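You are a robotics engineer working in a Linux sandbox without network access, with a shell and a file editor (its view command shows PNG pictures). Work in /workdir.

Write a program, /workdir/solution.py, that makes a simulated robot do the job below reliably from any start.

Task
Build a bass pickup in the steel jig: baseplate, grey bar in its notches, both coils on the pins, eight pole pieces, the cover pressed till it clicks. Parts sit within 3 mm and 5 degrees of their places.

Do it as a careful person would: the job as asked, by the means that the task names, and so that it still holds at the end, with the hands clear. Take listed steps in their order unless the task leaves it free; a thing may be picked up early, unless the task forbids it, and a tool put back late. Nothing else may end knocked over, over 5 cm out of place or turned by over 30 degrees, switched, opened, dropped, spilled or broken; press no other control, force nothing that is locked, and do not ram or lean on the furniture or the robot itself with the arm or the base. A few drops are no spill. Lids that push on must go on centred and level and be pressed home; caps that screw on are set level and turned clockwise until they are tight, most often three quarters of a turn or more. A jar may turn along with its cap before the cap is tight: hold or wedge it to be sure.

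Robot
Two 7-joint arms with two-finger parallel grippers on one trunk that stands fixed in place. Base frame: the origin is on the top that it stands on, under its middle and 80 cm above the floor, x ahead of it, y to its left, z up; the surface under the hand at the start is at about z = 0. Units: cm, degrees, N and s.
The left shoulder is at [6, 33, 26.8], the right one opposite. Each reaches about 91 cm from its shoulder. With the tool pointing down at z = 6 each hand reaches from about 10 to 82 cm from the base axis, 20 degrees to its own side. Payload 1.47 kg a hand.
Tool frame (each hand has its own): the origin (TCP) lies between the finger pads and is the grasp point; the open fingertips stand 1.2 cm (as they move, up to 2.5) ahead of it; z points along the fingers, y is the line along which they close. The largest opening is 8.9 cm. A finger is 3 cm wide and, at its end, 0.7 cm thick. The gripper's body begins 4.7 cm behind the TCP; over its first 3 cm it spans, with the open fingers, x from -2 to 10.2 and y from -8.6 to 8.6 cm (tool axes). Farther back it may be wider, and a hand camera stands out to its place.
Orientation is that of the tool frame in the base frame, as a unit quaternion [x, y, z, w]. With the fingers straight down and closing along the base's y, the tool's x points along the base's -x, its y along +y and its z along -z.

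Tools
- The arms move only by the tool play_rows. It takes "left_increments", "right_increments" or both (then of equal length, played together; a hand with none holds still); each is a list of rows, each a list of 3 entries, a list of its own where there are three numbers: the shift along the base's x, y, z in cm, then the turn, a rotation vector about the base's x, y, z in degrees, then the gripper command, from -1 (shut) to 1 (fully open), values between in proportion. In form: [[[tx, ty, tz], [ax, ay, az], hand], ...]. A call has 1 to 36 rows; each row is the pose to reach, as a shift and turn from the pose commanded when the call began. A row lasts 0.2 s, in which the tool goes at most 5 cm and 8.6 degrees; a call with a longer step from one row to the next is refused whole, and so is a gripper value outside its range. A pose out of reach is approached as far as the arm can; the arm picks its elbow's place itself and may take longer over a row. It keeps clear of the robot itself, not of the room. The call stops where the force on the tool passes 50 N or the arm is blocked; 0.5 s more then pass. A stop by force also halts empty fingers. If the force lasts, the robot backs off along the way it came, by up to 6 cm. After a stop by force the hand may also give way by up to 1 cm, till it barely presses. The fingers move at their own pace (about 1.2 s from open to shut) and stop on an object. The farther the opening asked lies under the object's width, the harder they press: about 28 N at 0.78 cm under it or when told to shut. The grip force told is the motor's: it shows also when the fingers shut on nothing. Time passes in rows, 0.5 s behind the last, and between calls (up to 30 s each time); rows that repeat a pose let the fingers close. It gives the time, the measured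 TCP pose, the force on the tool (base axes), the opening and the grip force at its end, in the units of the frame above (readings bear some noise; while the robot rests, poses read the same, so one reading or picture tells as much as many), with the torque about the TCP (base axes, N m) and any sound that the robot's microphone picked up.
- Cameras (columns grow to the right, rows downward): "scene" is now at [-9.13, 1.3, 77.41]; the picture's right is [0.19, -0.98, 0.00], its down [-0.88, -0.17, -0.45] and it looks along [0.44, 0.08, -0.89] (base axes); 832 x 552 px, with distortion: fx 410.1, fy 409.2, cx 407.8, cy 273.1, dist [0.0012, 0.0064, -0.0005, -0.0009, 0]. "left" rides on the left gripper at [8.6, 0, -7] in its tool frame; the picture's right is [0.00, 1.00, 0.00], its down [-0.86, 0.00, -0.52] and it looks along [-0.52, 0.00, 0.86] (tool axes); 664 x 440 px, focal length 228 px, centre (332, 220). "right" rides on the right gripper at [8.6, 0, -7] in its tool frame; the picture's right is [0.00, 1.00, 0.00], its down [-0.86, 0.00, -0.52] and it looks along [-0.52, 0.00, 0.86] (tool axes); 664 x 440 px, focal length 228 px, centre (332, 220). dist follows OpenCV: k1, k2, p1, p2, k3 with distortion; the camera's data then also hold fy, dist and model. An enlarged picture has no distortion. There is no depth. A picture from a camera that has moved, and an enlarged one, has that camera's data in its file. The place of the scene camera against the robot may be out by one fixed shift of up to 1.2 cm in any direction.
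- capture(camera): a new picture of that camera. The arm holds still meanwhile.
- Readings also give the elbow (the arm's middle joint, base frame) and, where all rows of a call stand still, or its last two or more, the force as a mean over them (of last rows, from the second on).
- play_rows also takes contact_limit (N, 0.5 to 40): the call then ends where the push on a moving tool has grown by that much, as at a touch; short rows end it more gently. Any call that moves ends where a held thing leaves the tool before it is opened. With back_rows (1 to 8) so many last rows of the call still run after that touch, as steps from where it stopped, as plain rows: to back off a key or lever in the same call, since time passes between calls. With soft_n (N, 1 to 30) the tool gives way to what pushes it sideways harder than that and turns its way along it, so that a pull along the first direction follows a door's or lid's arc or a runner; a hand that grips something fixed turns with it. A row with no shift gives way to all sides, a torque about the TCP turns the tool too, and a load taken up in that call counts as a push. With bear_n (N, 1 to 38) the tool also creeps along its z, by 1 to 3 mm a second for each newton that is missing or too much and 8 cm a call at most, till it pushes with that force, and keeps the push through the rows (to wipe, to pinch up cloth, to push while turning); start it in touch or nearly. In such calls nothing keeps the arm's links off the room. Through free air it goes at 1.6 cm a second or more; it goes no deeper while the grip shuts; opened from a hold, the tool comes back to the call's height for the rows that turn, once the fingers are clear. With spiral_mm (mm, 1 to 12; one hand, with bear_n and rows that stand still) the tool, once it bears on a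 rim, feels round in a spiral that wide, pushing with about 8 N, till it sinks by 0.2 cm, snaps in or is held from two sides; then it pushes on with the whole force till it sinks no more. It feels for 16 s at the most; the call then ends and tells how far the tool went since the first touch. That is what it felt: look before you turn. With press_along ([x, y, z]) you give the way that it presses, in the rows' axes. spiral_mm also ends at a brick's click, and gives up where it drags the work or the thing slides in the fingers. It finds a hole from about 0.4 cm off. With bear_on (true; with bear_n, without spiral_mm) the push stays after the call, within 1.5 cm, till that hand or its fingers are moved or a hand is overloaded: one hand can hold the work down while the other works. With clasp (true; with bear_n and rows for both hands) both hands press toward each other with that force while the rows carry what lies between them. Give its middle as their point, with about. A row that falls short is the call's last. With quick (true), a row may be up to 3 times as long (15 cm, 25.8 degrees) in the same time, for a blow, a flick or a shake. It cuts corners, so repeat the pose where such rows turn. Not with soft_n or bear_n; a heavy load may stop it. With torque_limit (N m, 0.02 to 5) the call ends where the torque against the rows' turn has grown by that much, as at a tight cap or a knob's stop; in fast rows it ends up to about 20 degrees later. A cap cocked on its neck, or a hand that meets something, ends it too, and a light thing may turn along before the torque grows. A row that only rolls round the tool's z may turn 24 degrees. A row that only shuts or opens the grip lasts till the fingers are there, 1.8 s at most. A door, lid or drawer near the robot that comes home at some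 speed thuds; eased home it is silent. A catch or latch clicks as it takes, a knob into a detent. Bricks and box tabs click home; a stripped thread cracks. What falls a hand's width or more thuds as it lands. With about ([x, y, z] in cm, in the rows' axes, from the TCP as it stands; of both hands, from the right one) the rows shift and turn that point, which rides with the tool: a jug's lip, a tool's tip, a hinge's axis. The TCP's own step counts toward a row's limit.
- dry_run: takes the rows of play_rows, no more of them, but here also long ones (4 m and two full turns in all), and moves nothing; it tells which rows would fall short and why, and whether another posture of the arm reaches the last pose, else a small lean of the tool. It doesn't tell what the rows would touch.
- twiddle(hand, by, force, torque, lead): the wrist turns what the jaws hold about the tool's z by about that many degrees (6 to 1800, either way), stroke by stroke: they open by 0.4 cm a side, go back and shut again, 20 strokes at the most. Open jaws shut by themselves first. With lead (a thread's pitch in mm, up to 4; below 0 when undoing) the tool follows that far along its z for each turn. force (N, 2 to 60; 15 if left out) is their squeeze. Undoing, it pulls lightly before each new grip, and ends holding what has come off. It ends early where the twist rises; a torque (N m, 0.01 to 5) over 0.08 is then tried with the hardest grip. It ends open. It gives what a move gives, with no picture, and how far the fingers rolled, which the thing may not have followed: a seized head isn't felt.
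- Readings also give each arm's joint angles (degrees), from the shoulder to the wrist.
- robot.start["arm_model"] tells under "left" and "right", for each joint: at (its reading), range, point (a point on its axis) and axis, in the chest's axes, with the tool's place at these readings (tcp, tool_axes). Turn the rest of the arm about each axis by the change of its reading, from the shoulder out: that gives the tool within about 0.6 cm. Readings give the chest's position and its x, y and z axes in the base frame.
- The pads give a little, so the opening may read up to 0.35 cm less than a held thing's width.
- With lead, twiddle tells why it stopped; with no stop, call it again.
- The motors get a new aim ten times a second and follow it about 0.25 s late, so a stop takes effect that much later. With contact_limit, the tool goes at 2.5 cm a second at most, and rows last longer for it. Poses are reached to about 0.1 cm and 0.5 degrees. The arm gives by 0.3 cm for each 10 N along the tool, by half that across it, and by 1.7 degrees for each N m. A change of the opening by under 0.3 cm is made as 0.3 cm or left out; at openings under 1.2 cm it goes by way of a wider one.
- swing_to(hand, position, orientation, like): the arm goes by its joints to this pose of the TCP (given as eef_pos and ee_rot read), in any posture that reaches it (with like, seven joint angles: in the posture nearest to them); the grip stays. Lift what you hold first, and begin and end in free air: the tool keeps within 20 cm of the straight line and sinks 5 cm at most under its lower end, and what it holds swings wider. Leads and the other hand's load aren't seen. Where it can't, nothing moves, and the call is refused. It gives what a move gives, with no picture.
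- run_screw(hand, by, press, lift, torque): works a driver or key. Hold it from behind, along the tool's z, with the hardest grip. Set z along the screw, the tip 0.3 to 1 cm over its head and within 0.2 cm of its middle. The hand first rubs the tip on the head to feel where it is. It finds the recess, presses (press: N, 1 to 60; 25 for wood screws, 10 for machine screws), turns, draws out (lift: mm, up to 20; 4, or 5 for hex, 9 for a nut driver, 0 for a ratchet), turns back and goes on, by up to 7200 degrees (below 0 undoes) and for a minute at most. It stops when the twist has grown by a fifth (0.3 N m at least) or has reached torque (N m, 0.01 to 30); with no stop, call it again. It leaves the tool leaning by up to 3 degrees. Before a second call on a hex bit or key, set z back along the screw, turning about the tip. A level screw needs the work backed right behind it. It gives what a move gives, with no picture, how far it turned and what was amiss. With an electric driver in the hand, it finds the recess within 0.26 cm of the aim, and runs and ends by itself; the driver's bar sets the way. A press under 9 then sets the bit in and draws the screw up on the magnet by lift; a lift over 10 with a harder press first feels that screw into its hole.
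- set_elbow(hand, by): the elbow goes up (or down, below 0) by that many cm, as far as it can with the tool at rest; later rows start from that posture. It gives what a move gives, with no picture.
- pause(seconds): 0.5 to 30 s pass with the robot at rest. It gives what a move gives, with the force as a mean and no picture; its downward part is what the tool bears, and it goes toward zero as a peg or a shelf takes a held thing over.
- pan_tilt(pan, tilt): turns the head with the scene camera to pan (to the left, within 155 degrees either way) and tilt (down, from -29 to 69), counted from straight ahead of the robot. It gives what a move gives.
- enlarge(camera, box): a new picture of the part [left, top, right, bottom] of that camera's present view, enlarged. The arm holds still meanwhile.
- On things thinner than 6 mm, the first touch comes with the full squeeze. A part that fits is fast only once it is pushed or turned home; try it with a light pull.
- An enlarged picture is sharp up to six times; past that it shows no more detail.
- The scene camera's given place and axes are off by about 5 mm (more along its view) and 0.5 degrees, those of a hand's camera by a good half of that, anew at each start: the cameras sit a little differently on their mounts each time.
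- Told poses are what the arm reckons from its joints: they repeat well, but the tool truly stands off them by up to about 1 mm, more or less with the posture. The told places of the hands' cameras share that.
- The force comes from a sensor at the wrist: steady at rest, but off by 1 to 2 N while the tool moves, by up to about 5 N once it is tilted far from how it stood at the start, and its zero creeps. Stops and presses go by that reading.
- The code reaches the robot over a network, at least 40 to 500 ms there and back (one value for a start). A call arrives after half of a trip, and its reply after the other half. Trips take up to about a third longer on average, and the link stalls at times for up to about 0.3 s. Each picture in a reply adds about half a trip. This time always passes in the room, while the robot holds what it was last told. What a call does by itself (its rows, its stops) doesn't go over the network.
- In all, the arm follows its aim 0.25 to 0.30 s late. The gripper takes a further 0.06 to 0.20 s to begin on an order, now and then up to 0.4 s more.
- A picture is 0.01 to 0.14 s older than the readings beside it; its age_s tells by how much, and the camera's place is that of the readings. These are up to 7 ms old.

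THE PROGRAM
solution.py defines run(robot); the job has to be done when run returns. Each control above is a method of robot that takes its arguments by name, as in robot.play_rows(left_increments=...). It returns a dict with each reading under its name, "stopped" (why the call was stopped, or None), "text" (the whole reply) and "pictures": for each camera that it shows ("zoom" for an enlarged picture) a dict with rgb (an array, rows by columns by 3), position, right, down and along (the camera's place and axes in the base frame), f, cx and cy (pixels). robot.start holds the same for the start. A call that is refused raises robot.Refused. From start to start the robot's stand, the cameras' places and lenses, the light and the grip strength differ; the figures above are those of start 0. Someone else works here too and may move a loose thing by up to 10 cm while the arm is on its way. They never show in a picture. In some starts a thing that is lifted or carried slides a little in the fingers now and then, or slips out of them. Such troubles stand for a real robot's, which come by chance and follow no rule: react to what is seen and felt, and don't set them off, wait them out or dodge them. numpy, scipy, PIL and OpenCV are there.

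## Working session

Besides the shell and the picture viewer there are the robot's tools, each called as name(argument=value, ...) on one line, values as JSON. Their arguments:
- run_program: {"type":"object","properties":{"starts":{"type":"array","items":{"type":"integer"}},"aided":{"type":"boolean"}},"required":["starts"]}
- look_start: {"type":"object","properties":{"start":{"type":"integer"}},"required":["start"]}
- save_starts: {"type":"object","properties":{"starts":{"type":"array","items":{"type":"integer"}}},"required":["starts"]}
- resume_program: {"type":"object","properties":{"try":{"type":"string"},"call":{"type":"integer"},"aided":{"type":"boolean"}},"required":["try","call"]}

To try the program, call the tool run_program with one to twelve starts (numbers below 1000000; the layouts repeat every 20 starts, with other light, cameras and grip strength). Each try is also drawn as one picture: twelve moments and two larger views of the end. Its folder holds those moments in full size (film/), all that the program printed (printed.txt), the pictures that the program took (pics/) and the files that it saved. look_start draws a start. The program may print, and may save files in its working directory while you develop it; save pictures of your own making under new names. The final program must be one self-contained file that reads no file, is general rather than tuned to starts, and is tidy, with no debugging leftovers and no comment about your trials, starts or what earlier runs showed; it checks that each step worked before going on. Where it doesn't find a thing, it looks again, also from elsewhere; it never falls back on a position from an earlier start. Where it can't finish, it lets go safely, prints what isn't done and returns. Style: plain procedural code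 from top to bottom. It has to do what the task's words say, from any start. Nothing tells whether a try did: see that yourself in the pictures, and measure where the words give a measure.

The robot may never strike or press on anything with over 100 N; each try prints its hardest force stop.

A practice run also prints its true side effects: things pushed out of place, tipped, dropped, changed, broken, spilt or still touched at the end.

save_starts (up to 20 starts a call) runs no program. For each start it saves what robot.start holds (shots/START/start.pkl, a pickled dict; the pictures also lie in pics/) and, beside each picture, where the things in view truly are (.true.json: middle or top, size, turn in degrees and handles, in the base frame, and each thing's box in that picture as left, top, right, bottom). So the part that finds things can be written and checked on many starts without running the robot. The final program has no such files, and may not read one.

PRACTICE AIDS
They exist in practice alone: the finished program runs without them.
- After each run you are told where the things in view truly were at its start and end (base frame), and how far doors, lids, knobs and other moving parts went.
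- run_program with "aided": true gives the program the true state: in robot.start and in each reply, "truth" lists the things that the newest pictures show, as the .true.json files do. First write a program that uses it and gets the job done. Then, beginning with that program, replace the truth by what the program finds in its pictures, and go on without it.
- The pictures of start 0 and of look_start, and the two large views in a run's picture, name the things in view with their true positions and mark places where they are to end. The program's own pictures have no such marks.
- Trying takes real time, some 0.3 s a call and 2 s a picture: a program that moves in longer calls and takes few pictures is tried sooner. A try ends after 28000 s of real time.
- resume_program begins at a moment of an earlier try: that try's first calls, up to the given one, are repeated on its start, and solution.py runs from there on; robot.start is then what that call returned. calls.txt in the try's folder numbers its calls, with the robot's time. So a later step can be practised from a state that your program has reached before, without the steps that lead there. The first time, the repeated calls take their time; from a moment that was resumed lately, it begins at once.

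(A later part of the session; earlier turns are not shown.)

run_program(starts=[4,5])

```text
start 4: the program ran to its end; ended at 406 s after 199 calls; force stops 0; side effects: none; picture: runs/019_start4/film.png
truly, at the start (base frame, cm): brass baseplate middle [34.7, 31.5, 2.5], turned -90.0 degrees; grey bar middle [20.8, 31.5, 2.6], turned -90.0 degrees; copper coil middle [26.7, 31.5, 2.2], turned -90.0 degrees; copper coil middle [31.7, 21.0, 2.2], turned 0.0 degrees; pole piece middle [20.7, -4.0, 2.7], turned -90.0 degrees; pole piece middle [20.7, -8.2, 2.7], turned -90.0 degrees; pole piece middle [20.7, -12.4, 2.7], turned -90.0 degrees; pole piece middle [20.7, -16.6, 2.7], turned -90.0 degrees; pole piece middle [24.9, -4.0, 2.7], turned -90.0 degrees; pole piece middle [24.9, -8.2, 2.7], turned -90.0 degrees; pole piece middle [24.9, -12.4, 2.7], turned -90.0 degrees; pole piece middle [24.9, -16.6, 2.7], turned -90.0 degrees; black pickup cover middle [33.0, -5.0, 2.7], turned 0.0 degrees; steel threaded insert middle [42.5, -5.0, 1.0], turned -70.0 degrees; brass threaded insert middle [45.5, 3.5, 1.0], turned -70.0 degrees; pine block middle [58.5, -13.0, 1.7], turned -85.0 degrees
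truly, at the end (base frame, cm): brass baseplate middle [28.2, 8.6, 4.3], turned -90.0 degrees; grey bar middle [28.2, 8.6, 4.1], turned -90.0 degrees; copper coil middle [29.3, 7.5, 5.0], turned -91.0 degrees; copper coil middle [31.8, 21.0, 2.2], turned 0.0 degrees; pole piece middle [20.8, -4.0, 2.7], turned -90.0 degrees; pole piece middle [20.8, -8.2, 2.7], turned -90.0 degrees; pole piece middle [20.8, -12.4, 2.7], turned -90.0 degrees; pole piece middle [20.8, -16.6, 2.7], turned -90.0 degrees; pole piece middle [25.0, -4.0, 2.7], turned -90.0 degrees; pole piece middle [25.0, -8.2, 2.7], turned -90.0 degrees; pole piece middle [25.0, -12.4, 2.7], turned -90.0 degrees; pole piece middle [25.0, -16.6, 2.7], turned -90.0 degrees; black pickup cover middle [33.1, -5.0, 2.7], turned 0.0 degrees; neck bolt middle [60.3, 41.0, 0.8], turned -173.0 degrees; black neck bolt middle [45.0, 34.0, 4.0], turned -98.0 degrees; sanding block middle [47.0, 57.0, 1.5], turned -10.0 degrees
truly, parts that move: left bench drawer slides from 0 (shut) to 340 (open) mm: 0 at the start, 0 to 0 on the way, 0 at the end; right bench drawer slides from 0 (shut) to 340 (open) mm: 0 at the start, 0 to 0 on the way, 0 at the end
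Stopped: no coil can be found. Not done: first coil, second coil, pole piece 1, pole piece 2, pole piece 3, pole piece 4, pole piece 5, pole piece 6, pole piece 7, pole piece 8, cover
t 406.1 real 456 pics 69 lost:bar@141 lost:bar@173 bar:spiral first coil:spiral lost:coil@254

start 5: the program ran to its end; ended at 470 s after 269 calls; force stops 0; side effects: none; picture: runs/019_start5/film.png
truly, at the start (base frame, cm): brass baseplate middle [34.7, 26.5, 2.5], turned -90.0 degrees; grey bar middle [20.8, 26.5, 2.6], turned -90.0 degrees; copper coil middle [26.7, 26.5, 2.2], turned -90.0 degrees; copper coil middle [31.7, 16.0, 2.2], turned 0.0 degrees; pole piece middle [20.7, -9.0, 2.7], turned -90.0 degrees; pole piece middle [20.7, -13.2, 2.7], turned -90.0 degrees; pole piece middle [20.7, -17.4, 2.7], turned -90.0 degrees; pole piece middle [20.7, -21.6, 2.7], turned -90.0 degrees; pole piece middle [24.9, -9.0, 2.7], turned -90.0 degrees; pole piece middle [24.9, -13.2, 2.7], turned -90.0 degrees; pole piece middle [24.9, -17.4, 2.7], turned -90.0 degrees; pole piece middle [24.9, -21.6, 2.7], turned -90.0 degrees; black pickup cover middle [33.0, -10.0, 2.7], turned 0.0 degrees; black neck bolt middle [45.0, 29.0, 4.0], turned -98.0 degrees; steel threaded insert middle [42.5, -10.0, 1.0], turned -70.0 degrees; mahogany trial block middle [45.0, 29.0, 1.8], turned -98.0 degrees
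truly, at the end (base frame, cm): brass baseplate middle [28.2, 3.4, 4.3], turned -90.0 degrees; copper coil middle [27.0, 3.4, 5.0], turned -90.0 degrees; copper coil middle [29.5, 3.4, 5.0], turned -90.0 degrees; pole piece middle [27.0, 0.6, 4.9], turned -90.0 degrees; pole piece middle [27.0, 2.5, 4.9], turned -90.0 degrees; pole piece middle [27.0, 4.4, 4.9], turned -88.0 degrees; pole piece middle [27.0, 6.3, 4.9], turned -90.0 degrees; pole piece middle [29.5, 0.5, 4.9], turned -88.0 degrees; pole piece middle [29.5, 2.4, 4.9], turned -89.0 degrees; pole piece middle [29.5, 4.3, 4.9], turned -90.0 degrees; pole piece middle [29.5, 6.3, 4.9], turned -87.0 degrees; black pickup cover middle [28.2, 3.4, 4.9], turned -90.0 degrees; steel pickup jig middle [28.3, 3.4, 2.7], turned -90.0 degrees; pickup assembly board middle [28.3, 3.4, 2.3], turned -90.0 degrees; cardboard sheet middle [33.8, 2.9, 0.2], turned -89.0 degrees; brass threaded insert middle [45.5, -1.6, 1.0], turned -70.0 degrees
truly, parts that move: left bench drawer slides from 0 (shut) to 340 (open) mm: 0 at the start, 0 to 0 on the way, 0 at the end; right bench drawer slides from 0 (shut) to 340 (open) mm: 0 at the start, 0 to 0 on the way, 0 at the end
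The pickup is built. clicked
t 470.0 real 482 pics 77 pole6:spiral
```

```bash
cd /workdir && ls && wc -l src/*.py && cat mk.sh && cat src/a_head.py src/b_shapes.py
```

```text
aided1.py
aided2.py
ba.py
dims.py
dv.py
final.py
kin.py
lib0.py
lib1.py
lib2.py
mk.sh
mont.py
pics
pm.py
pm2.py
runs
sh.py
shots
solution.py
src
start0
t1.py
t2.py
t3.py
t4.py
t5.py
t6.py
t7.py
t8.py
t9.py
tl.py
v
   64 src/a_head.py
  100 src/b_shapes.py
  192 src/c_vision.py
  134 src/d_arm.py
  128 src/e_find.py
  206 src/f_job.py
   70 src/z_dev.py
  894 total
#!/bin/bash
cd /workdir
cat src/a_head.py src/b_shapes.py src/c_vision.py src/d_arm.py src/e_find.py src/f_job.py > final.py
if [ "$1" = final ]; then cp final.py solution.py; else cat final.py src/z_dev.py $1 > solution.py; fi
python -c "import solution" && wc -l final.py
"""Build a bass pickup in the steel jig, with the left arm and its hand camera.

Lengths are cm and angles degrees. A pose is a 4x4 matrix. A part's own frame has
its origin in the middle of its underside, x along its length and z up.
"""
from itertools import product
from types import SimpleNamespace

import cv2
import numpy as np
from scipy.optimize import least_squares
from scipy.spatial.transform import Rotation


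# ---------------------------------------------------------------- poses

def pose_of(position=(0, 0, 0), turn=(0, 0, 0)):
    pose = np.eye(4)
    pose[:3, :3] = Rotation.from_rotvec(turn, degrees=True).as_matrix()
    pose[:3, 3] = position
    return pose


def level(position, yaw):
    return pose_of(position, (0, 0, yaw))


def moved(pose, x=0.0, y=0.0, z=0.0):
    return pose_of((x, y, z)) @ pose


def at_height(pose, z):
    return moved(pose, z=z - pose[2, 3])


def place_points(pose, points):
    return np.asarray(points, float) @ pose[:3, :3].T + pose[:3, 3]


def yaw_of(pose):
    return np.degrees(np.arctan2(pose[1, 0], pose[0, 0]))


def tilt_of(pose):
    return np.degrees(np.arccos(min(1.0, abs(pose[2, 2]))))


def difference(goal, start):
    """The shift and the rotation vector that lead from start to goal."""
    turn = Rotation.from_matrix(goal[:3, :3] @ start[:3, :3].T).as_rotvec(degrees=True)
    return goal[:3, 3] - start[:3, 3], turn


def apart(a, b):
    return np.linalg.norm(a[:2, 3] - b[:2, 3])


def unit(vectors):
    return vectors / np.maximum(np.linalg.norm(vectors, axis=-1, keepdims=True), 1e-9)


inverse = np.linalg.inv


# ---------------------------------------------------------------- what the parts look like
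# An edge is a row of: point, direction, and the normals of the two faces that meet in it.

def line(start, end, face, other_face, spacing=0.2):
    start, end = np.array(start, float), np.array(end, float)
    count = max(2, int(np.linalg.norm(end - start) / spacing + 0.57))
    points = start + np.outer((np.arange(count) + 0.5) / count, end - start)
    return np.hstack([points, np.tile([*unit(end - start), *face, *other_face], (count, 1))])


def rim(length, width, radius, z, up=1, at=(0, 0), hole=False, spacing=0.2):
    """The edge round a level face shaped as a rounded rectangle, or round a hole in one."""
    a, b = length / 2 - radius, width / 2 - radius
    flat, rows = (0, 0, up), []
    corners = [(a, b), (-a, b), (-a, -b), (a, -b), (a, b)]
    for k in range(4):
        if radius > 0:
            count = max(3, round(radius * np.pi / 2 / spacing))
            for angle in (k + (np.arange(count) + 0.5) / count) * np.pi / 2:
                c, s = np.cos(angle), np.sin(angle)
                rows.append([corners[k][0] + radius * c, corners[k][1] + radius * s, z, -s, c, 0, *flat, c, s, 0])
        if corners[k] != corners[k + 1]:
            out = np.round([np.cos((k + 1) * np.pi / 2), np.sin((k + 1) * np.pi / 2), 0])
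            rows.extend(line((*corners[k], z) + radius * out, (*corners[k + 1], z) + radius * out, flat, out, spacing))
    rows = np.array(rows)
    rows[:, :2] += at
    rows[:, 9:] *= -1 if hole else 1
    return rows


def circle(diameter, z, **how):
    return rim(diameter, diameter, diameter / 2, z, **how)


def block(size, at=(0, 0, 0)):
    """A solid box standing on `at`, as its pose and half size."""
    return pose_of(np.add(at, (0, 0, size[2] / 2))), np.array(size) / 2


def shape(name, size, edges, solids=(), rounds=()):
    """`solids` are boxes that hide edges; `rounds` are upright cylinders (x, y, radius, foot, top)."""
    return dict(name=name, size=np.array(size), edges=np.vstack(edges), solids=list(solids), rounds=list(rounds))




def plate_shape():
    edges, solids = [rim(10.22, 5.58, 0, 0.4), rim(10.22, 5.58, 0, 0, up=-1)], [block((10.1, 5.5, 0.37))]
    outline = np.array([(3.72, -2.455), (4.81, -2.455), (4.81, 2.455), (3.72, 2.455),
                        (3.72, 0.667), (4.27, 0.667), (4.27, -0.667), (3.72, -0.667), (3.72, -2.455)])
    for end in (-1, 1):
        for a, b in zip(end * outline, end * outline[1:]):
            out = (*(unit(b - a)[::-1] * (1, -1)), 0)
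            edges += [line((*a, 0.97), (*b, 0.97), (0, 0, 1), out), line((*a, 0.4), (*b, 0.4), out, out)]
        solids.append(block((0.5, 1.5, 0.95), (end * 4.54, 0, 0)))
        for side in (-1, 1):
            pin = (end * 4.26, side * ROW)
            edges += [circle(0.2, 1.81, at=pin), circle(0.37, 1.71, at=pin)]
            solids += [block((1.05, 1.75, 0.95), (end * 4.265, side * 1.56, 0)), block((0.24, 0.24, 1.78), (*pin, 0))]
    return shape("baseplate", (10.2, 5.6, 1.8), edges, solids)


def pole_shape(lowest):
    """A pole piece as seen from `lowest` up."""
    edges = [circle(0.79, 2.2, spacing=0.08), circle(0.94, 2.1, spacing=0.08)]
    edges += [circle(0.94, 0.1, up=-1, spacing=0.08)] if lowest < 0.2 else []
    return shape("pole piece", (0.95, 0.95, 2.2), edges, [block((0.64, 0.64, 2.15))], [(0, 0, 0.47, lowest, 2.05)])


def joined(things):
    """One shape for several parts, each given with its place."""
    edges = [np.hstack([place_points(place, part["edges"][:, :3]),
                        (part["edges"][:, 3:].reshape(-1, 3, 3) @ place[:3, :3].T).reshape(-1, 9)]) for part, place in things]
    return shape("stack", things[0][0]["size"], edges, [box for thing in things for box in solids_of(*thing)])


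def solids_of(part, pose):
    return [(pose @ place, half) for place, half in part["solids"]]


ROW, HOLES = 1.25, (-2.85, -0.95, 0.95, 2.85)
JIG = shape("jig", (14, 8.4, 2.2),
            [rim(13.94, 8.35, 0, 2.19), rim(10.37, 5.8, 0.05, 2.17, hole=True), rim(10.3, 5.7, 0, 1.87, up=0, hole=True)],
            [block((13.8, 8.2, 1.8)), *(block((13.8, 1.15, 2.14), (0, y, 0)) for y in (-3.52, 3.52)),
             *(block((1.65, 8.2, 2.14), (x, 0, 0)) for x in (-6.07, 6.07))])
PLATE = plate_shape()
BAR = shape("bar", (8.4, 1.24, 0.57), [rim(8.41, 1.24, 0, 0.57), rim(8.41, 1.24, 0, 0, up=-1)], [block((8.3, 1.1, 0.54))])
COIL = shape("coil", (9.6, 2.4, 1.27),
             [rim(9.66, 2.42, 1.21, 1.27), rim(9.66, 2.42, 1.21, 0.04, up=-1),
              *(circle(1.015, 1.27, at=(x, 0), hole=True) for x in HOLES),
              *(circle(0.41, 1.27, at=(x, 0), hole=True) for x in (-4.26, 4.26))],
             [block((8.0, 2.36, 1.23)), block((9.2, 1.4, 1.23))])
COVER = shape("cover", (10.2, 5.6, 2.2),
              [rim(10.24, 5.57, 0.41, 2.18), rim(10.24, 5.57, 0.41, 0, up=-1),
               *(circle(1.1, 2.18, at=(x, y), hole=True) for x in HOLES for y in (-ROW, ROW))],
              [block((9.9, 5.3, 2.14))])
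POLE, WHOLE_POLE = pole_shape(0.9), pole_shape(0.15)
FALLEN_POLE = shape("fallen pole piece", (2.2, 0.95, 0.95), [rim(2.2, 0.98, 0.12, 0.475, spacing=0.08)],
                    [block((2.1, 0.6, 0.1), (0, 0, 0.36))])
STOOD_UP = pose_of((1.1, 0, 0.475), (0, -90, 0))    # a pole piece's own frame in that of a fallen one
```

```bash
cd /workdir && cat src/c_vision.py src/d_arm.py
```

```text
# ---------------------------------------------------------------- pictures

def make_view(picture, mount=np.eye(4), screens=()):
    """A picture with its camera's pose, its colour gradients and the boxes that block its sight."""
    camera = pose_of(picture["position"])
    axes = np.array([picture[k] for k in ("right", "down", "along")], float).T
    camera[:3, :3] = Rotation.from_matrix(axes).as_matrix()
    rgb = np.asarray(picture["rgb"], np.float32)
    smooth = cv2.GaussianBlur(20 * np.sqrt(rgb + 8), (0, 0), 0.9)
    slope = [cv2.Scharr(smooth, -1, *d, scale=1 / 32) for d in ((1, 0), (0, 1))]
    grain = np.percentile(np.linalg.norm(slope[0][::3, ::3], axis=-1), 30)
    return dict(rgb=rgb, slope=slope, faint=1.5 + 3 * grain, told=camera, camera=camera @ mount, f=picture["f"],
                centre=np.array([picture["cx"], picture["cy"]]) - 0.5, screens=list(screens))


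def project(view, points):
    local = place_points(inverse(view["camera"]), points)
    return view["centre"] + view["f"] * local[..., :2] / np.maximum(local[..., 2:], 1e-3)


def sample(image, pixels):
    pixels = np.clip(pixels, -1e4, 1e4).astype(np.float32)
    if pixels.ndim == 2:
        return sample(image, pixels[None])[0]
    return cv2.remap(image, pixels, None, cv2.INTER_LINEAR)


def in_sight(view, points, screens=()):
    """Which points lie in the picture with no box between them and the camera."""
    pixels, eye = project(view, points), view["camera"][:3, 3]
    seen = np.all((pixels > 3) & (pixels < np.array(view["rgb"].shape[1::-1]) - 4), axis=-1)
    for pose, half in [*view["screens"], *screens]:
        back = inverse(pose)
        start = place_points(back, points)
        ray = place_points(back, eye) - start
        ray[np.abs(ray) < 1e-9] = 1e-9
        low, high = (-half - start) / ray, (half - start) / ray
        enter, leave = np.minimum(low, high).max(-1), np.maximum(low, high).min(-1)
        seen &= ~(leave - np.maximum(enter, 0) > 0.004) | (enter > 1)
    return seen


def visible_edges(part, pose, view, screens=()):
    """The edge points of a part that a view shows, in the part's frame, and their directions."""
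    eye = place_points(inverse(pose), view["camera"][:3, 3])
    rows = [part["edges"]]
    for x, y, radius, foot, top in part["rounds"]:
        toward = eye[:2] - (x, y)
        spread = np.arccos(min(1.0, radius / np.linalg.norm(toward)))
        for angle in np.arctan2(toward[1], toward[0]) + np.array([-spread, spread]):
            side = (x + radius * np.cos(angle), y + radius * np.sin(angle))
            rows.append(line((*side, foot), (*side, top), unit(eye - (x, y, top)), (0, 0, 0), 0.12))
    rows = np.vstack(rows)
    sight = unit(eye - rows[:, :3])
    rows = rows[np.maximum((sight * rows[:, 6:9]).sum(1), (sight * rows[:, 9:]).sum(1)) > 0.03]
    rows = rows[in_sight(view, place_points(pose, rows[:, :3]), [*solids_of(part, pose), *screens])]
    return rows[:, :3], rows[:, 3:6]


def edge_peaks(part, pose, view, reach, screens=()):
    """Look across each expected edge, `reach` cm either way, for steps in colour."""
    points, directions = visible_edges(part, pose, view, screens)
    if len(points) < 6:
        return None
    pixels = project(view, place_points(pose, points))
    along = unit(project(view, place_points(pose, points + 0.01 * directions)) - pixels)
    normals = along[:, ::-1] * (1, -1)
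    scale = view["f"] / np.linalg.norm(pose[:3, 3] - view["camera"][:3, 3])
    steps = np.arange(-np.ceil(reach * scale) - 3, np.ceil(reach * scale) + 4)
    spots = pixels[:, None] + steps[:, None] * normals[:, None]
    right, down = (sum(sample(image, spots + k * along[:, None]) for k in (-1.5, 0, 1.5)) / 3 for image in view["slope"])
    across, beside = (np.linalg.norm(right * v[:, 0, None, None] + down * v[:, 1, None, None], axis=-1)
                      for v in (normals, along))
    before, here, after = across[:, :-2], across[:, 1:-1], across[:, 2:]
    peak = (here > before) & (here >= after)
    clear = np.maximum(here - 1.5 * beside[:, 1:-1], 0)
    offsets = steps[1:-1] + 0.5 * (before - after) / np.where(peak, before - 2 * here + after, -1e9)
    return dict(points=points, normals=normals, view=view, scale=scale, weights=peak * clear / (clear + view["faint"]),
                marks=(pixels * normals).sum(1)[:, None] + offsets)


def edge_positions(peaks, pose):
    return (project(peaks["view"], place_points(pose, peaks["points"])) * peaks["normals"]).sum(1)


def edge_matches(peaks, pose, blur):
    """For each edge point: how many pixels off its best step lies, and how much that counts."""
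    gaps = peaks["marks"] - edge_positions(peaks, pose)[:, None]
    weights = peaks["weights"] * np.exp(-0.5 * (gaps / max(blur * peaks["scale"], 1.0)) ** 2)
    best = np.arange(len(gaps)), weights.argmax(1)
    return gaps[best], weights[best]


def fit(part, guess, views, slack, reach=0.15, screens=()):
    """Pull a pose onto the edges in the views. `slack` is how far it may be off along and about
    its own axes. Returns the pose and the share of the expected edges that is there."""
    def posed(change):
        return guess @ pose_of(change[:3], change[3:])

    change = np.zeros(6)
    for share in (1, 0.5, 0.2):
        found = [edge_peaks(part, posed(change), view, reach * share * 1.5, screens) for view in views]
        found = [peaks for peaks in found if peaks]
        if not found:
            return guess, 0.0
        for blur in reach * share * np.array([0.7, 0.6, 0.5, 0.4, 0.3]):
            matrix, vector = np.diag(1 / np.square(slack)), -change / np.square(slack)
            for peaks in found:
                gaps, weights = edge_matches(peaks, posed(change), blur)
                now = edge_positions(peaks, posed(change))
                slopes = np.array([edge_positions(peaks, posed(change + d)) - now for d in 1e-3 * np.eye(6)]) / 1e-3
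                weights = weights / (1 + (blur * peaks["scale"]) ** 2) / 4
                matrix += (slopes * weights) @ slopes.T
                vector += slopes @ (weights * gaps)
            change += np.linalg.solve(matrix, vector)
    support = np.concatenate([edge_matches(peaks, posed(change), 0.025)[1] for peaks in found])
    return posed(change), np.minimum(support / 0.5, 1).mean()


def search(part, view, centre, radius, yaws, count=4, screens=()):
    """Level poses at the height of `centre` where the part's edges match a view best.
    Each of the part's levels is matched in the picture as drawn flat at that level."""
    eye = view["camera"][:3, 3]
    cell = np.clip(np.linalg.norm(eye - centre) / view["f"], min(0.08, part["size"][0] / 25), 0.2)
    cell = max(cell, radius / 150)
    edges = part["edges"][np.abs(part["edges"][:, 5]) < 0.5]
    edges = edges[np.linspace(0, len(edges) - 1, min(len(edges), 130)).astype(int)]
    inner, margin = int(radius / cell) + 1, int(np.linalg.norm(edges[:, :2], axis=1).max() / cell) + 2
    ticks = cell * np.arange(-inner - margin, inner + margin + 1)
    ground = np.stack([*np.meshgrid(centre[0] + ticks, centre[1] + ticks), np.full((len(ticks),) * 2, centre[2])], -1)
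    shrink = max(0.5, 0.4 * cell * view["f"] / np.linalg.norm(eye - centre))
    image = cv2.GaussianBlur(20 * np.sqrt(view["rgb"] + 8), (0, 0), shrink)
    bins = np.radians(np.arange(12) * 15)
    answers = {}
    for z in np.unique(edges[:, 2]):
        points = ground + (0, 0, z)
        flat = sample(image, project(view, points))
        right, ahead = (cv2.Scharr(flat, -1, *d, scale=1 / 32) for d in ((1, 0), (0, 1)))
        xx, xy, yy = (right * right).sum(-1), (right * ahead).sum(-1), (ahead * ahead).sum(-1)
        strength, direction = np.sqrt(xx + yy), 0.5 * np.arctan2(2 * xy, xx - yy)
        strength = strength / (strength + 3 * view["faint"])
        seen = in_sight(view, points[::3, ::3], screens).astype(np.uint8)
        seen = cv2.resize(seen, strength.shape, interpolation=cv2.INTER_NEAREST) > 0
        answers[z] = [np.where(seen, cv2.GaussianBlur(cv2.dilate(strength * np.cos(direction - np.float32(b)) ** 8,
                                                                 np.ones((2, 2))), (3, 3), 0), 0.15) for b in bins]
    best, best_yaw = np.zeros((2, 2 * inner + 1, 2 * inner + 1), np.float32)
    for yaw in yaws:
        pose = level(centre, yaw)
        sight = unit(place_points(inverse(pose), eye) - edges[:, :3])
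        facing = edges[np.maximum((sight * edges[:, 6:9]).sum(1), (sight * edges[:, 9:]).sum(1)) > 0]
        cells = np.round(facing[:, :2] @ pose[:2, :2].T / cell).astype(int) + margin
        kinds = np.round((np.degrees(np.arctan2(facing[:, 4], facing[:, 3])) + yaw + 90) / 15).astype(int) % 12
        score = np.zeros_like(best)
        for (i, j), kind, z in zip(cells, kinds, facing[:, 2]):
            score += answers[z][kind][j:j + len(best), i:i + len(best)]
        score /= len(facing)
        best_yaw[score > best] = yaw
        best = np.maximum(best, score)
    poses = []
    for _ in range(count):
        j, i = np.unravel_index(best.argmax(), best.shape)
        poses.append(level(np.add(centre, ((i - inner - 0.5) * cell, (j - inner - 0.5) * cell, 0)), best_yaw[j, i]))
        cv2.circle(best, (int(i), int(j)), int(min(radius / 3, 0.8) / cell) + 1, 0, -1)
    return poses


def calibrate(part, views, poses, height):
    """The camera's true seat on its mount and the part's pose, from the part's apparent
    pose in views from several sides and the height at which it is known to stand."""
    def unpack(values):
        return pose_of(values[:3], values[3:6]), poses[0] @ pose_of(values[6:9], values[9:])

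    def errors(values):
        mount, pose = unpack(values)
        terms = [values[:3] / 0.3, values[3:6] / 0.4, values[9:11] / 0.1, [(pose[2, 3] - height) / 0.002]]
        for view, (peaks, marks, weights) in zip(views, matched):
            view["camera"] = view["told"] @ mount
            terms.append(weights * (edge_positions(peaks, pose) - marks))
        return np.concatenate(terms)

    values = np.zeros(12)
    for blur in (0.03, 0.05, 0.025):
        matched = []
        for view, pose in zip(views, poses if not values.any() else [unpack(values)[1]] * len(views)):
            peaks = edge_peaks(part, pose, view, 0.1)
            gaps, weights = edge_matches(peaks, pose, blur)
            matched.append((peaks, edge_positions(peaks, pose) + gaps, np.sqrt(weights) / 3))
        values = least_squares(errors, values, loss="soft_l1", f_scale=0.5, x_scale="jac").x
        errors(values)
    return unpack(values)




# ---------------------------------------------------------------- the arm

class Slipped(Exception):
    """The held part has left the fingers."""


class Stuck(Exception):
    """The job can't go on."""


DOWN = pose_of(turn=(0, 180, 0))
SHOULDER = pose_of((6, 33, 26.8))
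NEAREST, FARTHEST = 20.5, 68
WIDE_OPEN = 8.9
# The arm's usual posture, and a folded one for places closer than NEAREST to the shoulder.
POSTURES = {False: dict(like=[30, -10, -10, 140, 0, 50, -70], yaw=90),
            True: dict(like=[87, -26, -72, 135, 150, -56, -56], yaw=-90)}


def fingertip(width):
    """How far the fingertips stand ahead of the TCP at this opening."""
    return np.sqrt(5.75 ** 2 - (width / 2 - 0.8) ** 2) - 3.23


def finger_boxes(tool, width):
    tip = fingertip(width)
    boxes = [block((5, 18, 8), (0.4, 0, -12.6))]
    for side in (-1, 1):
        boxes += [block((3.2, 0.85, 5), (0, side * (width / 2 + 0.41), tip - 4.95)),
                  block((3.2, 2.6, 6), (0, side * (width / 2 + 1.4), tip - 7.4))]
    return [(tool @ pose, half) for pose, half in boxes]


def hand_pose(reading, hand):
    turn = Rotation.from_quat(reading[hand + "_ee_rot"]).as_rotvec(degrees=True)
    return pose_of(reading[hand + "_eef_pos"], turn)


def command(cell, control, **arguments):
    """Call the robot, keep its readings, and notice a part that has slipped out."""
    reply = getattr(cell.robot, control)(**arguments)
    if "left_eef_pos" in reply:
        cell.tool, cell.width = hand_pose(reply, "left"), reply["left_gripper_width"]
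    cell.clicked |= any("heard" in line and ("snap" in line or "click" in line) for line in reply["text"].splitlines())
    if cell.held and ("left the tool" in (reply.get("stopped") or "") or cell.width < cell.held["size"][1] - 0.5):
        cell.held = None
        raise Slipped
    return reply


def path_through(start, goals, step):
    path = []
    for goal in goals:
        shift, turn = difference(goal, start)
        count = int(max(np.linalg.norm(shift) / step, np.linalg.norm(turn) / 8)) + 1
        for share in np.arange(1, count + 1) / count:
            path.append(pose_of(start[:3, 3] + share * shift, share * turn))
            path[-1][:3, :3] = path[-1][:3, :3] @ start[:3, :3]
        start = goal
    return path


def rows_of(path, start, opening):
    return [[*(v.tolist() for v in difference(pose, start)), 2 * opening / WIDE_OPEN - 1] for pose in path]


def move(cell, *goals, step=4.5, **feel):
    """Take the hand through the goals in straight lines. Returns False if it was stopped."""
    start, path = cell.tool, path_through(cell.tool, goals, step)
    for first in range(0, len(path), 36):
        stretch = path[first:first + 36]
        if command(cell, "play_rows", left_increments=rows_of(stretch, start, cell.opening), **feel)["stopped"]:
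            return False
        start = stretch[-1]
    return True


def set_fingers(cell, opening):
    cell.opening = max(0.0, opening)
    command(cell, "play_rows", left_increments=rows_of([cell.tool] * 3, cell.tool, cell.opening))


def let_go(cell):
    """Open the fingers a little and rise clear of the work."""
    cell.held = None
    set_fingers(cell, min(WIDE_OPEN, max(cell.width, cell.opening) + 0.9))
    move(cell, at_height(cell.tool, max(cell.tool[2, 3] + 1, cell.bench + 10)))


def swing(cell, place, folded):
    posture = POSTURES[folded]
    turn = Rotation.from_matrix((level(place, posture["yaw"]) @ DOWN)[:3, :3])
    command(cell, "swing_to", hand="left", position=[float(v) for v in place],
            orientation=turn.as_quat().tolist(), like=posture["like"])
    cell.folded = folded


def facing(pose, folded=False):
    """The same pose of a part, turned end for end if that suits the wrist better."""
    suits = (yaw_of(pose) - POSTURES[folded]["yaw"] + 45) % 360 < 180
    return pose if suits else pose @ level((0, 0, 0), 180)


def travel(cell, goal, opening, folded=False):
    """Take the empty hand to a goal above the work, changing the arm's posture if need be."""
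    cell.opening = opening
    if folded != cell.folded:
        place = (34, 28, 19)
        travel(cell, level(place, POSTURES[cell.folded]["yaw"]) @ DOWN, opening, cell.folded)
        swing(cell, place, folded)
    height = max(cell.tool[2, 3], goal[2, 3])
    if not move(cell, at_height(cell.tool, height), at_height(goal, height), goal):
        raise Stuck("the arm was stopped on its way")


def zoom_box(view, points):
    """The smallest part of a picture, of the same shape, that holds these points."""
    pixels, size = project(view, points), np.array(view["rgb"].shape[1::-1])
    half = size / 2 * np.clip((np.ptp(pixels, axis=0) / size).max(), 1 / 6, 1)
    middle = np.clip((pixels.min(0) + pixels.max(0)) / 2, half, size - half)
    return [int(v) for v in (*(middle - half), *(middle + half))]


def corners_of(pose, size):
    return place_points(pose, np.array(list(product((-0.5, 0.5), (-0.5, 0.5), (0, 1)))) * size)


def photograph(cell, pose, size):
    """A view from the hand camera, enlarged round a box of this size that stands at `pose`."""
    box = zoom_box({**cell.lens, "camera": cell.tool @ cell.seat}, corners_of(pose, size))
    picture = command(cell, "enlarge", camera="left", box=box)["pictures"]["zoom"]
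    return make_view(picture, cell.mount, finger_boxes(cell.tool, cell.width))
```

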